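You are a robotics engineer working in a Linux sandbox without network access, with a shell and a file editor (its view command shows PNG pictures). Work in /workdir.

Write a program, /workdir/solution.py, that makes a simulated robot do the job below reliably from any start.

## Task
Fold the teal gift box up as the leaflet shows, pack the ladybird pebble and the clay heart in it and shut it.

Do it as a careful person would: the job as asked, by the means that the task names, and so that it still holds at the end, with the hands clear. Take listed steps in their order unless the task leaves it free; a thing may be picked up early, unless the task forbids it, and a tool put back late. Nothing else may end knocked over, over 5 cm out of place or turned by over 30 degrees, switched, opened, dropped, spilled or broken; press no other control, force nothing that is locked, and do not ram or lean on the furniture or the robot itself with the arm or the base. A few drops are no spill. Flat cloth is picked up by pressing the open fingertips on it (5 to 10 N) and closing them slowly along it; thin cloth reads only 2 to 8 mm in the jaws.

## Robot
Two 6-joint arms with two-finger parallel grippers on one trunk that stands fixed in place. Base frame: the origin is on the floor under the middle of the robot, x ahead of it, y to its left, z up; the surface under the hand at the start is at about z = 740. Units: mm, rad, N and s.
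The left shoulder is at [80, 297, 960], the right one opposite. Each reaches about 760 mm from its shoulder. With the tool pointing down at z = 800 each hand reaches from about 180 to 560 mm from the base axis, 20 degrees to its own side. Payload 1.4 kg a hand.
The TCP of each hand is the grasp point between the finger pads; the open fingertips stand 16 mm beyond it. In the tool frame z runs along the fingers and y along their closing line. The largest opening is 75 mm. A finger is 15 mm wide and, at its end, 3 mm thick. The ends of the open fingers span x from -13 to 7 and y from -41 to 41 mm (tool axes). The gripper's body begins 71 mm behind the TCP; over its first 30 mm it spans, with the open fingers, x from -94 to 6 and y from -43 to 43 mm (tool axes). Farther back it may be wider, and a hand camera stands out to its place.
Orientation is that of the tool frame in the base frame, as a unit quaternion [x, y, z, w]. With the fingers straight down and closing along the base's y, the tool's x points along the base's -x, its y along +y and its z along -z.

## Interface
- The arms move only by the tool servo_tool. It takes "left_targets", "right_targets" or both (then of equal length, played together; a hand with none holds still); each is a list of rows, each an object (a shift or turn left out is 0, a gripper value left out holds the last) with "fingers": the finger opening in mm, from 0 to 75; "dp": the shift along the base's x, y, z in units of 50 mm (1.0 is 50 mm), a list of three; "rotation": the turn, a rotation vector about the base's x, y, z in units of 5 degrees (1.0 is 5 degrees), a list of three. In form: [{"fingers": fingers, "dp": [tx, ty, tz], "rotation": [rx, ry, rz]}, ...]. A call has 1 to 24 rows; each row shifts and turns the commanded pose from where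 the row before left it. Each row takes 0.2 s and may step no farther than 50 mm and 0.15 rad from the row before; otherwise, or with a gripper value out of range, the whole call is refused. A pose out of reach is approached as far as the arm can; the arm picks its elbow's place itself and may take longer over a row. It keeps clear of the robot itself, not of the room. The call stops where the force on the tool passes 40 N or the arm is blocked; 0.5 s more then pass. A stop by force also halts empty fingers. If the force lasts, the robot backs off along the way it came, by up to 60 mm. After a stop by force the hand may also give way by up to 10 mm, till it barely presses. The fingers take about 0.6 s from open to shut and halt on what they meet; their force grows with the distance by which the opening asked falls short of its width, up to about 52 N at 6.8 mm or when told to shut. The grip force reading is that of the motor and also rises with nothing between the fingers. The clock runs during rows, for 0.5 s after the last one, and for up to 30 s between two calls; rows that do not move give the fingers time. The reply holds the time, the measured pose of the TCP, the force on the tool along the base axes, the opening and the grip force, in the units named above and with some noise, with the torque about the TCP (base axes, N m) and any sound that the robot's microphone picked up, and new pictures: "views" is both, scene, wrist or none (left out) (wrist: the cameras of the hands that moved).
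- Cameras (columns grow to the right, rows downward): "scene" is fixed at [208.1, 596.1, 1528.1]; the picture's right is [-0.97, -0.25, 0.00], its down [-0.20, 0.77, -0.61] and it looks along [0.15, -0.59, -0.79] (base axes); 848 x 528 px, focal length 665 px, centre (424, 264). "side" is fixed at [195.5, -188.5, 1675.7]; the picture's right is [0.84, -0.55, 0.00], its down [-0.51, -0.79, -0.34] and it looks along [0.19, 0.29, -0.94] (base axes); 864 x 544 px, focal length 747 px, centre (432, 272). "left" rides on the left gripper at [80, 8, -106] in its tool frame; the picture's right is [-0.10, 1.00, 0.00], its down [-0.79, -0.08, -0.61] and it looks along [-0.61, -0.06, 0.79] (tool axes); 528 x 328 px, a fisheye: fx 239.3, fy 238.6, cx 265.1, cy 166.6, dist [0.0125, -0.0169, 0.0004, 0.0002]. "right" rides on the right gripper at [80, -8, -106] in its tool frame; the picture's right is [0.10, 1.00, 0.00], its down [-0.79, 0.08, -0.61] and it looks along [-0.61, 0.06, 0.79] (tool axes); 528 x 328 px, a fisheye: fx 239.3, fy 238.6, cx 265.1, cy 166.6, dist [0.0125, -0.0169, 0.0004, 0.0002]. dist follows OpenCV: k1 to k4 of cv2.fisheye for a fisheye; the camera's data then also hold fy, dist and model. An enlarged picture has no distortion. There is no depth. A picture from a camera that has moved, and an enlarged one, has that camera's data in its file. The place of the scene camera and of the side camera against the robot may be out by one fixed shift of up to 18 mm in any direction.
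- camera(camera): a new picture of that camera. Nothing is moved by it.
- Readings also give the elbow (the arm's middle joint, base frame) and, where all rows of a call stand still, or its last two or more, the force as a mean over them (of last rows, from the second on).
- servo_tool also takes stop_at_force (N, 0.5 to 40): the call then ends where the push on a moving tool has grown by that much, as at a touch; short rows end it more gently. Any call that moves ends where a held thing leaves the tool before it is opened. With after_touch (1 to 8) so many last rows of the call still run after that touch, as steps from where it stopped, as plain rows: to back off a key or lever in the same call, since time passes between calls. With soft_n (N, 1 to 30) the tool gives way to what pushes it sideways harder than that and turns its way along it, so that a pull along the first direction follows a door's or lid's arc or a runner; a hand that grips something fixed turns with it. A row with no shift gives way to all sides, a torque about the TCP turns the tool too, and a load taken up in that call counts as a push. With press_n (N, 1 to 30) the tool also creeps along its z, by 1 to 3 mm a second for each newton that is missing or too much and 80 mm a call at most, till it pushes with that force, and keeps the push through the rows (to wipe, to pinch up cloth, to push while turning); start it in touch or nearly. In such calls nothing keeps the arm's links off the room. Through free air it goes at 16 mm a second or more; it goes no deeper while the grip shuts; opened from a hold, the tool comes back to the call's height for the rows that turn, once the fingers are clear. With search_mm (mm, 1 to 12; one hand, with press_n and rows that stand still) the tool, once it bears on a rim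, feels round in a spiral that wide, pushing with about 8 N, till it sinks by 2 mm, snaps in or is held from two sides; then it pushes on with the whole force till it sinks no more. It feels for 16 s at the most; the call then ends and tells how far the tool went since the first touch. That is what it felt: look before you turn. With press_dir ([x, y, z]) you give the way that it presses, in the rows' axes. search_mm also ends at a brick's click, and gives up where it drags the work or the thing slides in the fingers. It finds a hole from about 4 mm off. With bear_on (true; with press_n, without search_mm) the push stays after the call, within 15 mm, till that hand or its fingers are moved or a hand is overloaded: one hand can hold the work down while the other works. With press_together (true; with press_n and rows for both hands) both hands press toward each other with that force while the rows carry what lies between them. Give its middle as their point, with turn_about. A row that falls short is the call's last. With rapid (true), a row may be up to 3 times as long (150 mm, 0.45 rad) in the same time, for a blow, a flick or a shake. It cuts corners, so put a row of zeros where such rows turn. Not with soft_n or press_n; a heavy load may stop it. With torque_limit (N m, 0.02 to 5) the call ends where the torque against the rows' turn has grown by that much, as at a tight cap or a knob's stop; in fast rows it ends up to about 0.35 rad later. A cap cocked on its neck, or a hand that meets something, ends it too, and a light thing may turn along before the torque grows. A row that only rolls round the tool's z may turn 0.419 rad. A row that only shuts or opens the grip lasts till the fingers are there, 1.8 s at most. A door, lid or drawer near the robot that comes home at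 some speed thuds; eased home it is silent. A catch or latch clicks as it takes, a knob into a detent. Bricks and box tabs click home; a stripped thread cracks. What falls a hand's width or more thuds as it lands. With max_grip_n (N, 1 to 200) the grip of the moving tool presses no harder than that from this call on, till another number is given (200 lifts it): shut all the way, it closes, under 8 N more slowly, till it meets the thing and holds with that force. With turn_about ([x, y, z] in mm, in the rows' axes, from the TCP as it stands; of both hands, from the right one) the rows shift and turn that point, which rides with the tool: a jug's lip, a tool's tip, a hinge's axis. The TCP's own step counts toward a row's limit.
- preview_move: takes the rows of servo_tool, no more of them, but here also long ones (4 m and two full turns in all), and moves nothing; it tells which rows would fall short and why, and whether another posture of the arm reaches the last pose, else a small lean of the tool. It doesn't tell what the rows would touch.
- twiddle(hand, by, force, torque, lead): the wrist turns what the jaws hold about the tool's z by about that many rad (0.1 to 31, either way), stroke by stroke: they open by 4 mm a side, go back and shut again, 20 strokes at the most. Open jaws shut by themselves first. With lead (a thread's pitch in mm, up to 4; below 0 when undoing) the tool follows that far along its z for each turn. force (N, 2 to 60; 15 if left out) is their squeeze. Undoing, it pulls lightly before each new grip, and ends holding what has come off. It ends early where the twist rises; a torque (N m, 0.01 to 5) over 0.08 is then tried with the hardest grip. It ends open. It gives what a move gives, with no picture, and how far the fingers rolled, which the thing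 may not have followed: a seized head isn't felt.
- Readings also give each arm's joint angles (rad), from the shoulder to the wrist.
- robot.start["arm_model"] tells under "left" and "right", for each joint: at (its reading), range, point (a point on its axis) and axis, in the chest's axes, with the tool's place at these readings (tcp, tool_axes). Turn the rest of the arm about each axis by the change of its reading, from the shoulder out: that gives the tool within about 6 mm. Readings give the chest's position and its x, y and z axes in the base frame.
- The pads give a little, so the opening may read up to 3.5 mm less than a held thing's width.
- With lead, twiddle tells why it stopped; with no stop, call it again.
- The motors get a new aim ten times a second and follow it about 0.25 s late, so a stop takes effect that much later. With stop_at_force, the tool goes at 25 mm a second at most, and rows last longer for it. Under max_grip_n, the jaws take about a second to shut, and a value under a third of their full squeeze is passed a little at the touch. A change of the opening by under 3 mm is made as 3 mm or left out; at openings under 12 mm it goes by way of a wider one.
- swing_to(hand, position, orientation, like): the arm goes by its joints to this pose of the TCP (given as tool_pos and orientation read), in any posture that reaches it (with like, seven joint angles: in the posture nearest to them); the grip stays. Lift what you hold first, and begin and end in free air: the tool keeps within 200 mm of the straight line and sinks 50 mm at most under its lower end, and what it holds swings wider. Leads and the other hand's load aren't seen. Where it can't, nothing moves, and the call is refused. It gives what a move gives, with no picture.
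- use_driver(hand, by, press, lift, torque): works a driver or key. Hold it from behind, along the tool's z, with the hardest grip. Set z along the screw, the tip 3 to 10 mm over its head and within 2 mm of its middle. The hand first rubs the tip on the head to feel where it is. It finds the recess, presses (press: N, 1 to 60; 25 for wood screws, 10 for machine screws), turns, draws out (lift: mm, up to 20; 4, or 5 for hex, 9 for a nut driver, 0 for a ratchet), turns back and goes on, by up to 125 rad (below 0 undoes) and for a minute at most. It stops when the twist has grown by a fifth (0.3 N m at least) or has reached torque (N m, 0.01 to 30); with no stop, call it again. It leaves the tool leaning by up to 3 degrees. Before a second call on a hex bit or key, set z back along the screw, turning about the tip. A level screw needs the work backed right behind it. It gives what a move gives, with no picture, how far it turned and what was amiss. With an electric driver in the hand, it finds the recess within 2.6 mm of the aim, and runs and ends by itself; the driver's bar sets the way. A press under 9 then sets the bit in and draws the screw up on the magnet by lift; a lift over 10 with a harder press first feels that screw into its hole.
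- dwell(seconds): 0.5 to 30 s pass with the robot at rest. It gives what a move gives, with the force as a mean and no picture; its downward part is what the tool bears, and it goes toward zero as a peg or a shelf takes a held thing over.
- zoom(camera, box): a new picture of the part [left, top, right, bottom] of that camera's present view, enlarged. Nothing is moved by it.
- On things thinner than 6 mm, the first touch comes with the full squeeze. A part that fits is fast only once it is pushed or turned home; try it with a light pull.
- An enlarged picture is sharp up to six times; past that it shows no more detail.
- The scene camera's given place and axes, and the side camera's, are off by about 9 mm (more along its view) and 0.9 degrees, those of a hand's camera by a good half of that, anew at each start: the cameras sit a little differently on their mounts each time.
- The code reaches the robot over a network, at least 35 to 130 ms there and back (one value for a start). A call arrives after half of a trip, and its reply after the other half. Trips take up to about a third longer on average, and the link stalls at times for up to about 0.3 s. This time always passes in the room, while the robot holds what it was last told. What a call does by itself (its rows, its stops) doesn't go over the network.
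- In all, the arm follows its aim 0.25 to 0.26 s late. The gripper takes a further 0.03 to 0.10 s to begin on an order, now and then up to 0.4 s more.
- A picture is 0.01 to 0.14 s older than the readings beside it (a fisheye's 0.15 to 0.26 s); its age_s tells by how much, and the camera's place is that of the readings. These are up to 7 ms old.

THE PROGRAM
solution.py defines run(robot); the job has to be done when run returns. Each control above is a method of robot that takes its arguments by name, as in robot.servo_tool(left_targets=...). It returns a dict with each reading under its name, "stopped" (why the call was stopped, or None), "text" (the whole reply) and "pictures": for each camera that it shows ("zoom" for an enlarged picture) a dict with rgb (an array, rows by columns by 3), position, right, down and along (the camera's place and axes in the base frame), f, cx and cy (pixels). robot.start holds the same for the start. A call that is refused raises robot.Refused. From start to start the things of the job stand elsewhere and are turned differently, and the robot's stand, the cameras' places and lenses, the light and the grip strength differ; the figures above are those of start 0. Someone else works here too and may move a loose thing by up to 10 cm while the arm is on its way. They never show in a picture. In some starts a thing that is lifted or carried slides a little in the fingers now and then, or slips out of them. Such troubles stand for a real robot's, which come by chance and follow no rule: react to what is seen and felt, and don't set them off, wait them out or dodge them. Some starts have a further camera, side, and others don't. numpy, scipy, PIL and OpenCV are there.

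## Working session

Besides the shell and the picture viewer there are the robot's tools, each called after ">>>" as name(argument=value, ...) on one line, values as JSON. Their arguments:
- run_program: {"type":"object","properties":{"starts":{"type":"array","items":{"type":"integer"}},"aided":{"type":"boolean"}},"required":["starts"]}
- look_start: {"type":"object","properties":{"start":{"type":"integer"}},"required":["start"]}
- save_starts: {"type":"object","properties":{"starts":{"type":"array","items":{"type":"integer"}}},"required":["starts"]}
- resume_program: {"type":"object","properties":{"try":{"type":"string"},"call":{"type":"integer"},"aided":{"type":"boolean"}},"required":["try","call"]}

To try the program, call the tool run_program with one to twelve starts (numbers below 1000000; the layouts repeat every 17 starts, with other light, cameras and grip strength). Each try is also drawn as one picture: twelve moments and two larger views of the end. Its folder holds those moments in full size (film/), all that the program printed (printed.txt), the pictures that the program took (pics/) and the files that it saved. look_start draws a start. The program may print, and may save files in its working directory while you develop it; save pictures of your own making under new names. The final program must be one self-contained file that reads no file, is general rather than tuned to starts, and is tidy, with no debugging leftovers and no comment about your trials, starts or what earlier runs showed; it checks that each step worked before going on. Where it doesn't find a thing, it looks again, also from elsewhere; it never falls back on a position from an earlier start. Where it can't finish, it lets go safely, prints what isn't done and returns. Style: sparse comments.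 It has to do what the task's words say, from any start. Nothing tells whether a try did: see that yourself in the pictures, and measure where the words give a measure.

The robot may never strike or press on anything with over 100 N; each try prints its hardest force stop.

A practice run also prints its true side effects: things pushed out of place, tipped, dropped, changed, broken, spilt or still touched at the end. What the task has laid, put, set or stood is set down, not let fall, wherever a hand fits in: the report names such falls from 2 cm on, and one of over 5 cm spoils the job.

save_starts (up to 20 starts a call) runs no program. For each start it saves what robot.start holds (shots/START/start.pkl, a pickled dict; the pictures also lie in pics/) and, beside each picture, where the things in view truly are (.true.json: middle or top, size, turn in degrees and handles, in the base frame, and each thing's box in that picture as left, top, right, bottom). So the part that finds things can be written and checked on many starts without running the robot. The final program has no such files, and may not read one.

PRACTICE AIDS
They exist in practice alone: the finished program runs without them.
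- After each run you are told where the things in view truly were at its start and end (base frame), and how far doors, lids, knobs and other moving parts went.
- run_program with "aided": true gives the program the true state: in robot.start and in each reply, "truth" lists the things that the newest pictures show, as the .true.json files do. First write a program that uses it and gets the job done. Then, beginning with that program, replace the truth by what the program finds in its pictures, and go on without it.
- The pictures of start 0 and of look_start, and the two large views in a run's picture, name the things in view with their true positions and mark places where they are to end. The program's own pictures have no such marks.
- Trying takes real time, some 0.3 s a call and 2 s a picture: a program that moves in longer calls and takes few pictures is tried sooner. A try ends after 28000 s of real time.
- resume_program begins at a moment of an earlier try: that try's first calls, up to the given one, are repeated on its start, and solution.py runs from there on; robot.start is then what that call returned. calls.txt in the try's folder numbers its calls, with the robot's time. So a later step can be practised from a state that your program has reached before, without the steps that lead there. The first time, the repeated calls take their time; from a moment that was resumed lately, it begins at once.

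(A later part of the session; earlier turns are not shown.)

```bash
cd /workdir && cat src/c_view.py src/c_world.py
```

```text
THETA = np.linspace(0, 1.4, 1400)


class View:
    """A picture, the pose of its camera, and the balls of the robot that may hide things in it."""

    def __init__(self, picture, pose, balls):
        self.pose, self.hits = pose, {}
        self.centre, self.focal = np.array([picture["cx"], picture["cy"]]), np.array([picture["f"], picture.get("fy", picture["f"])])
        self.radii = THETA * (1 + THETA[:, None] ** (2, 4, 6, 8) @ picture["dist"]) if picture.get("model") == "fisheye" else np.tan(THETA)
        self.rgb = cv2.GaussianBlur(picture["rgb"].astype(np.float32), (0, 0), 0.7)
        self.size = np.array(self.rgb.shape[1::-1])
        self.tint = self.rgb @ np.float32([-1, 0.5, 0.5])
        self.purity = self.tint / (self.rgb @ np.float32([1, 0.5, 0.5]) + 10)
        self.teal = np.clip((self.purity - 0.17) / 0.16, 0, 1)
        self.clear = self.sight(balls)

    def project(self, P):
        d = apply(inv(self.pose), P)
        r = np.hypot(d[..., 0], d[..., 1]) + 1e-9
        return d[..., :2] * (np.interp(np.arctan2(r, d[..., 2]), THETA, self.radii) / r)[..., None] * self.focal + self.centre

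    def rays(self, pixels):
        d = (pixels - self.centre) / self.focal
        theta = np.interp(norm(d, axis=-1, keepdims=True), self.radii, THETA)
        return np.concatenate([unit(d) * np.sin(theta), np.cos(theta)], -1) @ self.pose[:3, :3].T

    def ground(self, pixels, height):
        rays, origin = self.rays(pixels), self.pose[:3, 3]
        return origin[:2] + rays[..., :2] * (TABLE + height - origin[2]) / np.minimum(rays[..., 2:], -0.01)

    def sight(self, balls):
        """How far each pixel sees before it meets the robot."""
        pixels = np.stack(np.meshgrid(*(np.arange(1.5, n, 4) for n in self.size)), -1)
        rays = self.rays(pixels)
        depth = 2000.0 * (rays @ self.pose[:3, 2] > 0.52)
        for *centre, radius in balls:
            to = centre - self.pose[:3, 3]
            depth = np.where(rays @ to > np.sqrt(abs(to @ to - (radius + 3) ** 2)), np.minimum(depth, norm(to) - radius), depth)
        return cv2.resize(depth.astype(np.float32), self.size, interpolation=cv2.INTER_NEAREST)

    def shows(self, P):
        return sample(self.clear, self.project(P), 0) > norm(P - self.pose[:3, 3], axis=-1)

    def meet(self, rays, name, T):
        """Which rays meet this panel, how far off, and whether on a teal face rather than a cut edge."""
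        panel, origin = PANELS[name], self.pose[:, 3]
        to = apply(T, panel.middle) - origin[:3]
        near = np.flatnonzero(rays @ to > np.sqrt(max(to @ to - panel.radius ** 2, 0)))
        planes = panel.planes @ inv(T)
        speed = planes[:, :3] @ rays[near].T + 1e-12
        t = -(planes @ origin)[:, None] / speed
        enter = np.where(speed < 0, t, -1)
        depth = enter.max(0)
        hit = (depth > 0) & (depth < np.where(speed > 0, t, np.inf).min(0))
        return near[hit], depth[hit], panel.teal[enter[:, hit].argmax(0)]

    @cached_property
    def grid(self):
        pixels = np.random.default_rng(0).uniform(0, self.size - 1, (16000, 2))
        pixels = pixels[sample(self.clear, pixels, 0) > 500]
        return self.rays(pixels), sample(self.teal, pixels)

    def misfit(self, frames):
        """Falls with each teal pixel that the model covers and rises with each other one."""
        rays, teal = self.grid
        for name, T in frames.items():
            if name not in self.hits or (self.hits[name][0] != T).any():
                self.hits[name] = T, self.meet(rays, name, T)
        return np.sum(1 - 2 * teal[nearest(len(rays), [hit for _, hit in self.hits.values()])[1]])

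    def edges(self, frames):
        """Points where the model shows a border of teal: places, panel numbers, pixels and outward normals."""
        P = np.concatenate([apply(T, PANELS[name].rim[:, :3]) for name, T in frames.items()])
        along = np.concatenate([np.cross(PANELS[name].rim[:, 3:], (0, 0, np.sign(T[:3, 2] @ (self.pose - T)[:3, 3]))) @ T[:3, :3].T for name, T in frames.items()])
        owners = np.repeat(np.arange(len(PANELS)), [len(panel.rim) for panel in PANELS.values()])
        pixels = self.project(P)
        normals = unit(self.project(P + along) - pixels)[:, ::-1] * (1, -1)
        keep = self.shows(P)
        for inside in (True, False):
            rays = self.rays(pixels[keep] + (-1.5 if inside else 1.5) * normals[keep])
            depth, teal = nearest(len(rays), [self.meet(rays, *item) for item in frames.items()])
            behind = depth - norm(P[keep] - self.pose[:3, 3], axis=1)
            keep[keep] = (teal == inside) & (behind > -6) & ((behind < 6) | (not inside))
        return P[keep], owners[keep], pixels[keep], normals[keep]

    def border(self, pixels, normals, reach):
        """How far along each normal the teal really ends; NaN where it doesn't."""
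        s = np.arange(-reach - 3, reach + 3.1, 0.5)
        lines = pixels[:, None] + s[:, None] * normals[:, None]
        tint, purity = sample(self.tint, lines), sample(self.purity, lines)
        drop = tint[:, 3:-7] - tint[:, 7:-3]
        before, peak, after = drop[:, :-2], drop[:, 1:-1], drop[:, 2:]
        inner, outer = purity[:, :-12], np.minimum(purity[:, 9:-3], purity[:, 12:])
        score = (peak >= before) * (peak > after) * (inner > 0.22) * np.clip(peak / (tint[:, :-12].clip(0) + 8) - 0.12, 0, 0.2) * np.clip(inner - outer - 0.1, 0, 0.2)
        pick = np.arange(len(pixels)), (score / (1 + (s[6:-6] / reach) ** 2)).argmax(1)
        offsets = s[6:-6][pick[1]] + 0.25 * (before - after)[pick] / np.minimum((before + after - 2 * peak)[pick], -1e-6)
        within = (np.abs(lines[:, 6:-6][pick] - self.size / 2) < self.size / 2 - 5).all(1)
        return np.where((score[pick] > 0) & within, offsets, np.nan)


def sample(image, pixels, order=1):
    return ndi.map_coordinates(image, [pixels[..., 1], pixels[..., 0]], order=order)


def nearest(count, hits):
    depth, teal = np.full(count, np.inf), np.zeros(count, bool)
    for index, far, face in hits:
        closer = far < depth[index]
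        depth[index[closer]], teal[index[closer]] = far[closer], face[closer]
    return depth, teal


def search(views, angles, place, spread, count=1):
    """The places within spread of place where the model covers most teal and least else."""
    P, scores = dots(angles)[::3], 0
    yaws = steps(-spread[2], spread[2], min(7, spread[2] / 3))
    shifts = np.array(list(product(*(steps(-s, s, min(20, s / 5)) for s in spread[:2]), [0])))
    for view in views:
        cover = cv2.GaussianBlur((2 * view.teal - 1) * (view.clear > 500), (0, 0), 2)
        scores += np.array([sample(cover, view.project(apply(on_table(*place + (0, 0, yaw)), P) + shifts[:, None]), 0).mean(1) for yaw in yaws])
    return [place + shifts[k] + (0, 0, yaws[i]) for i, k in zip(*np.unravel_index(np.argsort(-scores, None)[:count], scores.shape))]


def descend(views, place, angles, moved):
    """Changes the place and the moved hinges one at a time till the model's teal best covers that in the views."""
    def cost(change):
        frames = folded({**angles, **{name: angles[name] + by for name, by in zip(moved, change[3:])}}, place + change[:3])
        return sum(view.misfit(frames) for view in views) + 0.4 * np.abs(change).sum()

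    change = np.zeros(3 + len(moved))
    for shifts, swings in (((-8, -4, 0, 4, 8), range(-24, 25, 4)), ((-4, -2, 0, 2, 4), range(-8, 9, 2)), ((-1, 0, 1), (-2, 0, 2))):
        for k, way in enumerate(np.eye(len(change))):
            change = min((change + way * by / (1 + (k == 2)) for by in (shifts if k < 3 else swings)), key=cost)
    return cost(change), place + change[:3], {**angles, **{name: angles[name] + by for name, by in zip(moved, change[3:])}}


CARRIED = np.array([[hinge in panel.hinges for hinge in HINGES] for panel in PANELS.values()])


class Fit:
    """Pulls the model's edges onto the borders of teal by changing its place, its hinges and the cameras' poses."""

    def __init__(self, views, place, angles, spread, play, reaches):
        spread = np.r_[spread, np.repeat(play, 3)] + 1e-6
        x, poses = np.zeros(len(spread)), [view.pose for view in views]
        self.place, self.angles = place, angles
        for reach in reaches:
            frames = folded(self.angles, self.place)
            J, offsets, self.owners = map(np.concatenate, zip(*(self.rows(view, k, len(views), frames, reach) for k, view in enumerate(views))))
            self.matched, found = np.abs(offsets) < 1.5, np.isfinite(offsets)
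            J, wanted = J[found], offsets[found] + J[found] @ x
            for scale in (1, 0.5, 0.3, 0.25):
                weights = 0.3 / (1 + ((J @ x - wanted) / (scale * reach)) ** 2) ** 2 / max(1, reach / 3) ** 2
                self.information = (J.T * weights) @ J + np.diag(spread ** -2)
                x = np.linalg.solve(self.information, (J.T * weights) @ wanted)
            self.place, self.angles = place + x[:3], {name: angles[name] + change for name, change in zip(HINGES, x[3:])}
            for view, pose, change in zip(views, poses, x[3 + len(HINGES):].reshape(-1, 6)):
                view.pose, view.hits = pose @ twist(change), {}
        self.share = self.matched.sum() / (len(self.matched) + 1)

    @staticmethod
    def rows(view, k, count, frames, reach):
        P, owners, pixels, normals = view.edges(frames)
        gain = np.stack([np.sum((view.project(P + 0.1 * e) - pixels) * normals, 1) * 10 for e in np.eye(3)], 1)
        turning = lambda T, point, axis: np.radians(np.cross(P - apply(T, point), gain) @ (T[:3, :3] @ axis))
        hinges = np.stack([turning(frames[name], PANELS[name].hinge, PANELS[name].axis) for name in HINGES], 1) * CARRIED[owners]
        cameras, R = np.zeros((len(P), 6 * count)), view.pose[:3, :3]
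        cameras[:, 6 * k:6 * k + 6] = -np.c_[gain @ R, np.cross(P - view.pose[:3, 3], gain) @ R]
        return np.c_[gain[:, :2], turning(frames["base"], (0, 0, 0), (0, 0, 1)), hinges, cameras], view.border(pixels, normals, reach), owners


def arc(x, y, rx, ry, first, last):
    return [(x + rx * cos(a), y + ry * sin(a)) for a in steps(first, last, 20)]


class Item:
    """A thing to be packed: its colour, its outline at several heights, and its grips (x, y, turn of the jaws)."""

    def __init__(self, name, hues, saturation, outline, layers, grips):
        self.name, self.hues, self.saturation, self.grips = name, hues, saturation, grips
        self.layers = np.array([[(scale * x, scale * y, z) for x, y in outline] for z, scale in layers])
        self.convex, self.place = cv2.isContourConvex(np.float32(outline)), None

    def colour(self, rgb):
        hue, saturation, value = cv2.split(cv2.cvtColor(rgb / 255, cv2.COLOR_RGB2HSV))
        return ((hue - self.hues[0]) % 360 < self.hues[1] - self.hues[0]) & (saturation > self.saturation) & (value > 0.14)

    def sightings(self, view):
        """For each patch of this colour: how well the shape fits it, and at which place."""
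        def stamp(outlines):
            image = np.zeros((200, 200), np.uint8)
            for outline in outlines:
                cv2.fillPoly(image, [np.int32((view.ground(outline, 11) - centre + 100) * 8)], 1, shift=3)
            moments = cv2.moments(image)
            return image, np.array([moments["m10"], moments["m01"]]) / max(moments["m00"], 1)

        mask = self.colour(cv2.resize(view.rgb, None, fx=2, fy=2))
        for contour in cv2.findContours(np.uint8(mask), cv2.RETR_EXTERNAL, cv2.CHAIN_APPROX_NONE)[0]:
            outline = (cv2.convexHull(contour) if self.convex else contour)[:, 0] / 2 - 0.25
            patch = view.ground(outline, 11)
            if view.rays(outline)[:, 2].max() > -0.2 or not 500 < cv2.contourArea(np.float32(patch)) < 5000:
                continue
            centre, fits = patch.mean(0), []
            seen, middle = stamp([outline])
            for yaw in range(0, 360, 6):
                model, offset = stamp(view.project(apply(on_table(*centre, yaw), self.layers)))
                model = np.roll(model, np.round(middle - offset).astype(int), (1, 0))
                fits.append((np.count_nonzero(model & seen) / np.count_nonzero(model | seen), *centre + middle - offset, yaw))
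            yield max(fits)


def make_items():
    pebble = Item("ladybird pebble", (347, 372), 0.42, arc(0, 0, 23.5, 18.5, 0, 340), [(11 + 11 * sin(a), cos(a)) for a in range(-60, 61, 20)],
                  [(0, 0, turn) for turn in (0, 20, -20, 90)])
    heart = Item("clay heart", (300, 347), 0.19, [(0, -20), *arc(11, 7, 13, 13, -49, 148), *arc(-11, 7, 13, 13, 32, 229)],
                 [(z, 1) for z in steps(0, 17, 4)], [(-5, 3, 41), (5, 3, -41)])
    return {-1: pebble, 1: heart}


class Table:
    """A map of the bare table round the blank."""

    GRID = np.stack(np.meshgrid(np.arange(80, 900, 5), np.arange(-600, 600, 5), [TABLE], indexing="ij"), -1)[:, :, 0]

    def __init__(self, views, place):
        apart = np.min([panel.beyond(apply(inv(on_table(*place)), self.GRID)) for panel in PANELS.values()], 0)
        shades = [np.full(self.GRID.shape, np.nan)]
        for view in views:
            rgb = cv2.remap(view.rgb, np.float32(view.project(self.GRID)), None, cv2.INTER_LINEAR) + 5
            seen = view.shows(self.GRID) & (unit(view.pose[:3, 3] - self.GRID)[..., 2] > 0.35)
            beside = seen & (apart > 8) & (apart < 60)
            if beside.sum() > 60:
                shades.append(np.where(seen[..., None], rgb / np.percentile(rgb[beside], 65, axis=0), np.nan))
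        shades, count = np.log(shades), np.isfinite(shades).sum(0)
        red, green, blue = np.moveaxis(np.take_along_axis(np.sort(shades, 0), count[None] // 2, 0)[0], 2, 0)
        tinted = ((2 * green - red - blue > 0.17) | (red - blue > 0.14 + 0.15 * np.abs(green))) & (apart > 10)
        x, y, middle = self.GRID[:, 0, 0], self.GRID[0, :, 1], apply(on_table(*place), PIVOT)
        rows = ((green > 0.25) | tinted)[:, np.abs(y - middle[1]) < 280].mean(1) > 0.4
        self.near_edge = x[rows & (x < middle[0] - 60)].max(initial=150)
        columns = tinted[np.abs(x - self.near_edge - 220) < 160].mean(0) > 0.6
        across = np.minimum(y - y[columns & (y < middle[1])].max(initial=-560), y[columns & (y > middle[1])].min(initial=560) - y)

        # The leaflet's stand: its teal drawings and the white paper round them.
        drawn = (shades @ (-1, 0.5, 0.5) > 0.4).sum(0) > np.maximum(0.2 * count[..., 0], 1)
        drawn = ndi.binary_opening(drawn & (apart > 25) & (across > 0) & (x > middle[0] + 100)[:, None])
        drawn[-1, len(y) // 2] = True
        away = 5 * ndi.distance_transform_edt(~drawn)
        paper = (away < 40) | ndi.binary_opening((green > 0.25) & (away < 100) & (across > 20))
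        stand = cv2.fillConvexPoly(np.zeros(apart.shape, np.uint8), cv2.convexHull(np.int32(np.argwhere(paper.T))), 1)
        inside = 5 * ndi.distance_transform_edt(stand)
        self.margins = np.minimum(5 * ndi.distance_transform_edt(1 - stand) - inside, across)
        self.balls = np.dstack([self.GRID, 0.65 * inside])[::8, ::8][inside[::8, ::8] > 10]
        self.shade = np.exp(np.dstack([red, green, blue]))

    def margin(self, P):
        """How far these points lie from whatever bounds the bare table at its back and sides."""
        return ndi.map_coordinates(self.margins, np.moveaxis((np.atleast_2d(P)[..., :2] - self.GRID[0, 0, :2]) / 5, -1, 0), order=1, cval=-100)
```

```bash
cd /workdir && cat src/d_hands.py src/d_sight.py; cat sm.py ed.py t19.py
```

```text
class Hands:
    """Moves the fingertips through poses given in the frame of the box."""

    def __init__(self, robot):
        self.robot = robot
        self.arms = {side: Arm(name, robot.start) for side, name in NAME.items()}
        self.place = np.zeros(3)
        self.angles = dict.fromkeys(HINGES, 0.0)
        self.clicks = 0
        self.bearing, self.adrift = None, set()

    @property
    def box(self):
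        return on_table(*self.place)

    def call(self, name, **arguments):
        reply = getattr(self.robot, name)(**arguments)
        for arm in self.arms.values():
            arm.read(reply)
        self.clicks += "click" in reply["text"]
        return reply

    def aim(self, side):
        return inv(self.box) @ self.arms[side].aim

    def pose(self, side):
        return inv(self.box) @ self.arms[side].pose

    def play(self, targets, carrying=False, **options):
        """targets: per side, equally many pairs of command and opening."""
        done = 0
        if self.bearing in targets:
            self.bearing = None
        while done < (count := max(map(len, targets.values()))):
            rows = {NAME[side] + "_targets": [self.arms[side].row(*t) for t in pairs[done:done + 24]] for side, pairs in targets.items()}
            reply = self.call("servo_tool", **rows, **options)
            why = reply["stopped"] or "out of reach" * ("out of reach" in reply["text"])
            slip = re.search(r"row (\d+).*left the tool", reply["text"])
            done += int(slip[1]) if slip else 24
            if why:
                self.adrift = set(NAME)
            if why and (carrying or not slip):
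                for arm in self.arms.values():
                    if reply["stopped"] or arm.name + "_targets" in rows:
                        arm.settle()
                self.bearing = None
                raise Trouble(f"a move was cut short ({why})")
            for side, arm in self.arms.items():
                if slip and side != self.bearing:
                    pairs = targets.get(side, [(arm.command, None)] * count)
                    targets[side], arm.command = pairs[:done] + pairs[done - 1:done] * 2 + pairs[done - 1:], arm.reading

    def move(self, paths, step=25, **options):
        """paths: per side, poses or (pose, load) or (pose, load, opening); the hands keep in step."""
        targets = {side: [] for side in paths}
        for k in range(max(map(len, paths.values()))):
            legs, count = [], 1
            for side, path in paths.items():
                point, arm = path[min(k, len(path) - 1)], self.arms[side]
                T, load, *opening = point if isinstance(point, tuple) else (point, (0, 0, 0))
                A, B = arm.aim, self.box @ T
                F, G = arm.load, (np.r_[load, 0, 0, 0][:6].reshape(2, 3) @ self.box[:3, :3].T).ravel()
                turn = norm(rotvec(B[:3, :3] @ A[:3, :3].T))
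                count = max(count, norm((B - A)[:3, 3]) / step, turn / 0.12 + norm((G - F)[:3]) / 5)
                legs.append((side, A, B, F, G, opening[0] if opening else None))
            for side, A, B, F, G, opening in legs:
                targets[side] += [(self.arms[side].target(blend(A, B, s), F + s * (G - F)), opening) for s in steps(0, 1, 1 / count)[1:]]
        self.play(targets, **options)

    def go(self, side, *path, **options):
        self.move({side: path}, **options)

    def room(self, side, postures, opening=0, angles=None, alone=False):
        """How far the arm stays from everything, for each posture and each of its balls."""
        balls = np.array([self.arms[side].balls(q, opening) for q in postures])
        P, other = balls[..., :3], self.arms[-side]
        things = self.obstacles if alone else np.r_[self.obstacles, other.balls(other.aim_q, other.opening) + (0, 0, 0, 8)]
        frames = folded(angles or self.angles)
        gaps = [panel.distance(apply(inv(self.box @ frames[name]), P)) for name, panel in PANELS.items()]
        gaps += [P[..., 2] - TABLE, np.maximum(P[..., 0] - 170, P[..., 2] - 900)]
        gaps += [(norm(P[:, :, None] - things[:, :3], axis=-1) - things[:, 3]).min(-1)]
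        return np.min(gaps, 0) - balls[..., 3]

    def route(self, side, goal, opening):
        """The shortest clear chain of postures to goal, by way of up to two others."""
        arm = self.arms[side]
        ends = [arm.aim_q, arm.posture(goal)]
        if ends[1] is None:
            raise Trouble(f"the {arm.name} arm can't reach {np.round(goal[:3, 3])}")
        first, last = self.room(side, ends, opening)
        span = lambda a, b: norm((a - b) * (400, 400, 350, 250, 200, 110), axis=-1)

        @cache
        def lack(i, k):
            qs = nodes[i] + np.outer(steps(0, 1, 18 / (1 + span(nodes[i], nodes[k]))), nodes[k] - nodes[i])
            need = np.minimum(first - 8 + 0.08 * span(qs, ends[0])[:, None], last - 8 + 0.08 * span(qs, ends[1])[:, None])
            return max(0, (np.minimum(need, 18) - self.room(side, qs, opening)).max())

        nodes, near = list(ends), ([], [])
        if not lack(0, 1):
            return ends
        for T, group in zip((arm.aim, goal), near):
            for back, out, up in product((0, 70), (0, 70, 170), (0, 50, 120, 200)):
                q = arm.posture(shifted(T, -back, -side * out, up))
                if q is not None:
                    group.append(len(nodes))
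                    nodes.append(q)
        chains = sorted(((0, i, k, 1) for i, k in product(*near)), key=lambda c: sum(span(nodes[i], nodes[k]) for i, k in zip(c, c[1:])))
        for slack in (0, 6, 12, 20):
            for chain in chains:
                if all(lack(chain[i], chain[i + 1]) <= slack for i in (0, 2, 1)):
                    return [nodes[i] for i in chain]
        raise Trouble(f"the {arm.name} arm has no clear way")

    def swing(self, side, goal, opening=None, **options):
        """A free move, evenly in all joints."""
        arm, targets = self.arms[side], []
        chain = self.route(side, self.box @ goal, max(arm.opening, opening or 0))
        for start, end in zip(chain, chain[1:]):
            A, B = arm.true(start)[0], arm.true(end)[0]
            count = 1 + 1.1 * max(norm((B - A)[:3, 3]) / 34, norm(rotvec(B[:3, :3] @ A[:3, :3].T)) / 0.12, np.abs(end - start).max() / 0.12)
            targets += [(arm.target(arm.true(start + s * (end - start))[0], np.zeros(6)), opening) for s in [*steps(0, 1, 1 / count)[1:], 1]]
        self.play({side: targets}, **options)

    def bear(self, side, force):
        """Has the robot itself keep up this hand's push, whatever stops the other hand."""
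        self.call("servo_tool", **{NAME[side] + "_targets": [{}] * 3}, press_n=force, press_dir=[0, 0, -1], bear_on=True)
        self.bearing = side
        self.adrift.add(side)

    def resync(self, side):
        """Stops and bearing shift the robot's commanded pose; this sets it back to the known one."""
        arm = self.arms[side]
        turn = Rotation.from_matrix(arm.command[:3, :3]).as_quat()
        with suppress(self.robot.Refused):
            self.call("swing_to", hand=arm.name, position=arm.command[:3, 3].tolist(), orientation=turn.tolist(), like=np.insert(arm.q, 2, 0).tolist())
            self.adrift.remove(side)

    def grip(self, side, opening, force=200):
        self.play({side: [(None, opening)] * 4}, max_grip_n=force)

    def wait(self, seconds):
        self.call("dwell", seconds=seconds)


STATION = np.array([400.0, 0.0, -90.0])
FRONTWARD, OUTWARD, UP = np.array([(0.0, -1, 0), (1, 0, 0), (0, 0, 1)])
LOOKOUTS = [
    ((150, -30, 200), UP, OUTWARD), ((70, 70, 90), UP, OUTWARD), ((50, -70, 80), (0, 0.2, 1), OUTWARD),
    ((60, 0, 110), (0.5, -0.1, 1), OUTWARD), ((50, 0, 90), (0.2, -0.6, 1), OUTWARD), ((150, -40, 80), (0, -0.1, 1), FRONTWARD),
    ((80, 0, 90), (1, 0, 1), FRONTWARD), ((70, 0, 90), (1, -0.1, 1), (-1, -0.2, 0)), ((60, 20, 90), (0.6, -0.7, 1), (-0.8, -1, 0)),
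    ((60, 0, 100), (0, -0.6, 1), FRONTWARD), ((100, -40, 90), (-0.4, -0.15, 1), FRONTWARD), ((230, 40, 170), (0.1, -0.1, 1), (-1, -0.6, 0)),
    ((290, -100, 220), UP, FRONTWARD),
]
ARM_SPREAD = np.repeat([0.01, 0.03, 5, 0.012, 5, 0.007], 3)


class Eyes(Hands):
    """Calibrates the arms on the flat blank and keeps track of things with the hands' cameras."""

    def __init__(self, robot):
        super().__init__(robot)
        self.place, self.items, self.table = STATION, make_items(), None
        self.lenses = {side: View(robot.start["pictures"][name], np.eye(4), []) for side, name in NAME.items()}

    @property
    def obstacles(self):
        balls = [(*item.place[:2], TABLE, 27) for item in self.items.values() if item.place is not None]
        return np.array([(0, 0, 0, 1), *balls, *(self.table.balls if self.table else ())])

    def view(self, side, subject=None):
        """A hand's picture, enlarged on the points of subject if they take up only a part of it."""
        arm, lens, picture = self.arms[side], self.lenses[side], None
        if subject is not None:
            pixels = np.clip(lens.project(apply(inv(arm.camera(arm.links)), subject)), 0, lens.size)
            half = max(np.ptp(pixels, axis=0).max() / 2 + 14, 70)
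            if half < 150:
                middle = np.clip((pixels.min(0) + pixels.max(0)) / 2, half, lens.size - half)
                picture = self.robot.zoom(camera=arm.name, box=[int(p) for p in (*middle - half, *middle + half)])["pictures"]["zoom"]
        picture = picture or self.robot.camera(camera=arm.name)["pictures"][arm.name]
        pose = arm.camera(arm.links) @ inv(arm.reading @ arm.mount) @ camera_pose(picture)
        balls = np.concatenate([a.balls(a.q, a.opening) for a in self.arms.values()])
        return View(picture, pose, balls[norm(balls[:, :3] - pose[:3, 3], axis=1) > 70])

    def visit(self, side, lookout, opening=None):
        self.swing(side, inv(self.box) @ on_table(*STATION) @ tool(*lookout, side), opening)

    def look_around(self):
        shots = []
        for side in NAME:
            self.visit(side, LOOKOUTS[-1], 75)
        for side, lookout in product(NAME, LOOKOUTS):
            self.visit(side, lookout)
            self.wait(0.5)
            shots.append((self.arms[side], self.arms[side].links, self.view(side)))
        return shots

    def calibrate(self, shots):
        """Finds the blank and the arms' errors together; tells which share of the pictures agree with the result."""
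        self.place = search([shots[k + len(LOOKOUTS) * i][2] for k in (0, 3) for i in (0, 1)], self.angles, STATION, (220, 260, 180))[0]
        rigid = np.zeros(3 + len(HINGES))
        for rough in (True, False):
            sights = []
            for arm, q, view in shots:
                place = search([view], self.angles, self.place, (45, 45, 8))[0] if rough else self.place
                fit = Fit([view], place, self.angles, rigid, (15, 0.07), (16, 12, 8, 5, 3) if rough else (8, 4, 2))
                if fit.share > 0.6 and fit.matched.sum() > 60:
                    spread = inv(fit.information[-6:, -6:]) + np.diag(np.repeat([0.4, 0.002], 3) ** 2)
                    sights.append((arm, q, inv(view.pose) @ on_table(*place), inv(np.linalg.cholesky(spread))))

            def misses(x):
                self.arms[-1].errors, self.arms[1].errors = x[3:].reshape(2, -1) * ARM_SPREAD
                gaps = [(weights, seen @ inv(on_table(*x[:3])) @ arm.camera(q)) for arm, q, seen, weights in sights]
                r = np.concatenate([weights @ np.r_[D[:3, 3], rotvec(D[:3, :3])] for weights, D in gaps] + [[]])
                return np.r_[r / (1 + r ** 2 / 6) ** 0.3, x[3:]]

            best = least_squares(misses, np.r_[self.place, self.arms[-1].errors / ARM_SPREAD, self.arms[1].errors / ARM_SPREAD], ftol=1e-4, max_nfev=25)
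            agreeing = np.sum(norm(misses(best.x)[:6 * len(sights)].reshape(-1, 6), axis=1) < 6)
            self.place = np.r_[best.x[:2], wrap(best.x[2] + 90) - 90]
            for arm, q, view in shots:
                view.pose = arm.camera(q)
            self.note("cal", len(sights), agreeing, best.fun[:6 * len(sights)].std().round(2), best.nfev, self.place)
        return agreeing / len(shots)

    def survey(self):
        shots = self.look_around()
        if self.calibrate(shots) > 0.8:
            views = [view for *_, view in shots]
            self.table = Table(views, self.place)
            for item in self.items.values():
                self.spot(item, views)

    def track(self, views, places, guesses):
        moved = [name for name in HINGES if any(name in guess for guess in guesses)]
        _, place, angles = min((descend(views, place, {**self.angles, **guess}, moved) for place, guess in product(places, guesses)), key=lambda found: found[0])
        spread = [5, 5, 2] + [6 if name in moved else 0.3 + 1.5 * (angles[name] > 3) for name in HINGES]
        return Fit(views, place, angles, spread, [(1.5, 0.007) if arm.load.any() else (0.7, 0.003) for arm in self.arms.values()], (8, 5, 3))

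    def look(self, *guesses, spread=None):
        """Measures the box anew. guesses: hinge angles that may hold by now; spread: how far it may have slid."""
        guesses = guesses or [{}]
        shown = ["base", "front", "back"] + [name for name, panel in PANELS.items() if any(hinge in guesses[0] for hinge in panel.hinges)]
        subject = np.concatenate([apply(folded({**self.angles, **guess}, self.place)[name], PANELS[name].corners) for guess, name in product(guesses, shown)])
        self.wait(0.5)
        for spread in (spread, (130, 130, 42)):
            views = [self.view(side, None if spread else subject) for side in NAME]
            fit = self.track(views, search(views, {**self.angles, **guesses[0]}, self.place, spread, 3) if spread else [self.place], guesses)
            if fit.share > 0.5:
                self.place, self.angles = fit.place, fit.angles
                return
        raise Trouble("the box isn't to be made out")

    def spot(self, item, views):
        sightings = [(fit - 0.1 * (self.table.margin(place)[0] < -15), *place) for view in views for fit, *place in item.sightings(view)]
        fit, *place = max(sightings, default=[0])
        if fit > 0.8:
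            item.place = np.array(place)
        return fit > 0.8

    def roomy(self, side, poses, opening):
        """Whether the arm can take all these poses with its hand and links clear of things."""
        postures = [self.arms[side].posture(T) for T in poses]
        return all(q is not None for q in postures) and self.room(side, postures, opening)[:, 2 * len(FINGER):].min() > 8

    def peer(self, item):
        """Looks down on where the item was last seen."""
        for _ in range(3):
            x, y, _ = item.place
            near = -1 if y > 0 else 1
            for lean, side, turn in product((0, 15, 30), (near, -near), (180, 135, 90, 45)):
                toward = unit((self.arms[side].point[0] - (x, y, 0)) * (1, 1, 0))
                T = tool((x, y, TABLE), cos(lean) * UP + sin(lean) * toward, (cos(turn), -side * sin(turn), 0)) @ frame([-20, 0, -130])
                if self.roomy(side, [T], 0):
                    break
            else:
                return False
            self.swing(side, inv(self.box) @ T)
            self.wait(0.5)
            if not self.spot(item, [self.view(side)]):
                return False
            if norm(item.place[:2] - (x, y)) < 50:
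                return self.spot(item, [self.view(side, apply(on_table(*item.place), item.layers[0]))])

    def find(self, item):
        if item.place is not None and self.peer(item):
            return
        views = []
        for side in NAME:
            self.visit(side, LOOKOUTS[-1], 75)
        for side, lookout in product(NAME, LOOKOUTS[:2] + LOOKOUTS[-2:]):
            with suppress(Trouble):
                self.visit(side, (np.maximum(lookout[0], (170, -100, 130)), *lookout[1:]))
                self.wait(0.5)
                views.append(self.view(side))
        if not (self.spot(item, views) and self.peer(item)):
            raise Trouble(f"the {item.name} isn't to be seen")
# sm.py RUN [pattern]: compact summary
import sys,glob,re
for d in sorted(glob.glob(f'runs/{sys.argv[1]}*'),key=lambda d:int(d.split('start')[1])):
    print('==',d); L=open(d+'/out.txt').read().split('\n'); out=[]; pr=[]
    for l in L:
        m=re.match(r'   # (\d+) prise.* o ([\d.]+) g ([\d.]+)',l)
        if m: pr.append(f'{float(m[2]):.0f}/{float(m[3]):.0f}'); continue
        if l.startswith('   #') or 'left the tool' in l or not l.strip(): continue
        if pr: l+=' {'+' '.join(pr)+'}'; pr=[]
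        l=re.sub(r' (feL|beL|oL|tL|iL|feR|beR|oR|tR|iR)=(8[6-9]|9[0-4]|-?[23])\b','',l); l=re.sub(r'(\d\d)\.\d?(?=[ ,\]])',r'\1',l); l=re.sub(r' +',' ',l).replace(', 741]',']').replace(', 742]',']')
        if l.strip()=='CHEAT': 
            if out: out[-1]+=' CHEAT'
            continue
        out.append(l)
    out=[l for l in out if 'stops so far' not in l and not re.search(r' cal |MARK| carry ',l) or len(sys.argv)>2 and 'MARK' in sys.argv[2] and 'MARK' in l]
    out=[re.sub(r' sh 0\.[6-9]\d| err \[ ?-?[01]\.\d? +-?[01]\.\d? +-?0\.\d? *\]| (lid|wR|wL)=-?2\b|\(the readings.*|; the commanded.*','',l).rstrip(' |') for l in out if len(sys.argv)<3 or re.search(sys.argv[2],l)]
    for l in out[-int(sys.argv[3] if len(sys.argv)>3 else 22):]: print(l[:170])
def sub(f,a,b,n=1):
    s=open(f).read(); assert s.count(a)==n or (n==0 and a in s),(s.count(a),a); open(f,'w').write(s.replace(a,b))
def cut(f,a,b,new):
    s=open(f).read(); i=s.index(a); j=s.index(b,i+1) if b else len(s); open(f,'w').write(s[:i]+new+s[j:])
from t16 import *
j,views,truth=loaded(4); j.place=np.array([420,0,-90.]); j.angles.update({'back':91,'front':72,('back ear',-1):98,('front ear',-1):100})
for wy in (.1,0,-.1,-.2):
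  for cy in (0,-.3):
    T=tool((55,18,52),(sin(48),wy,cos(48)),(0,cy,1),-1); j.report(-1,T,0,tag=(wy,cy),n=3)
```

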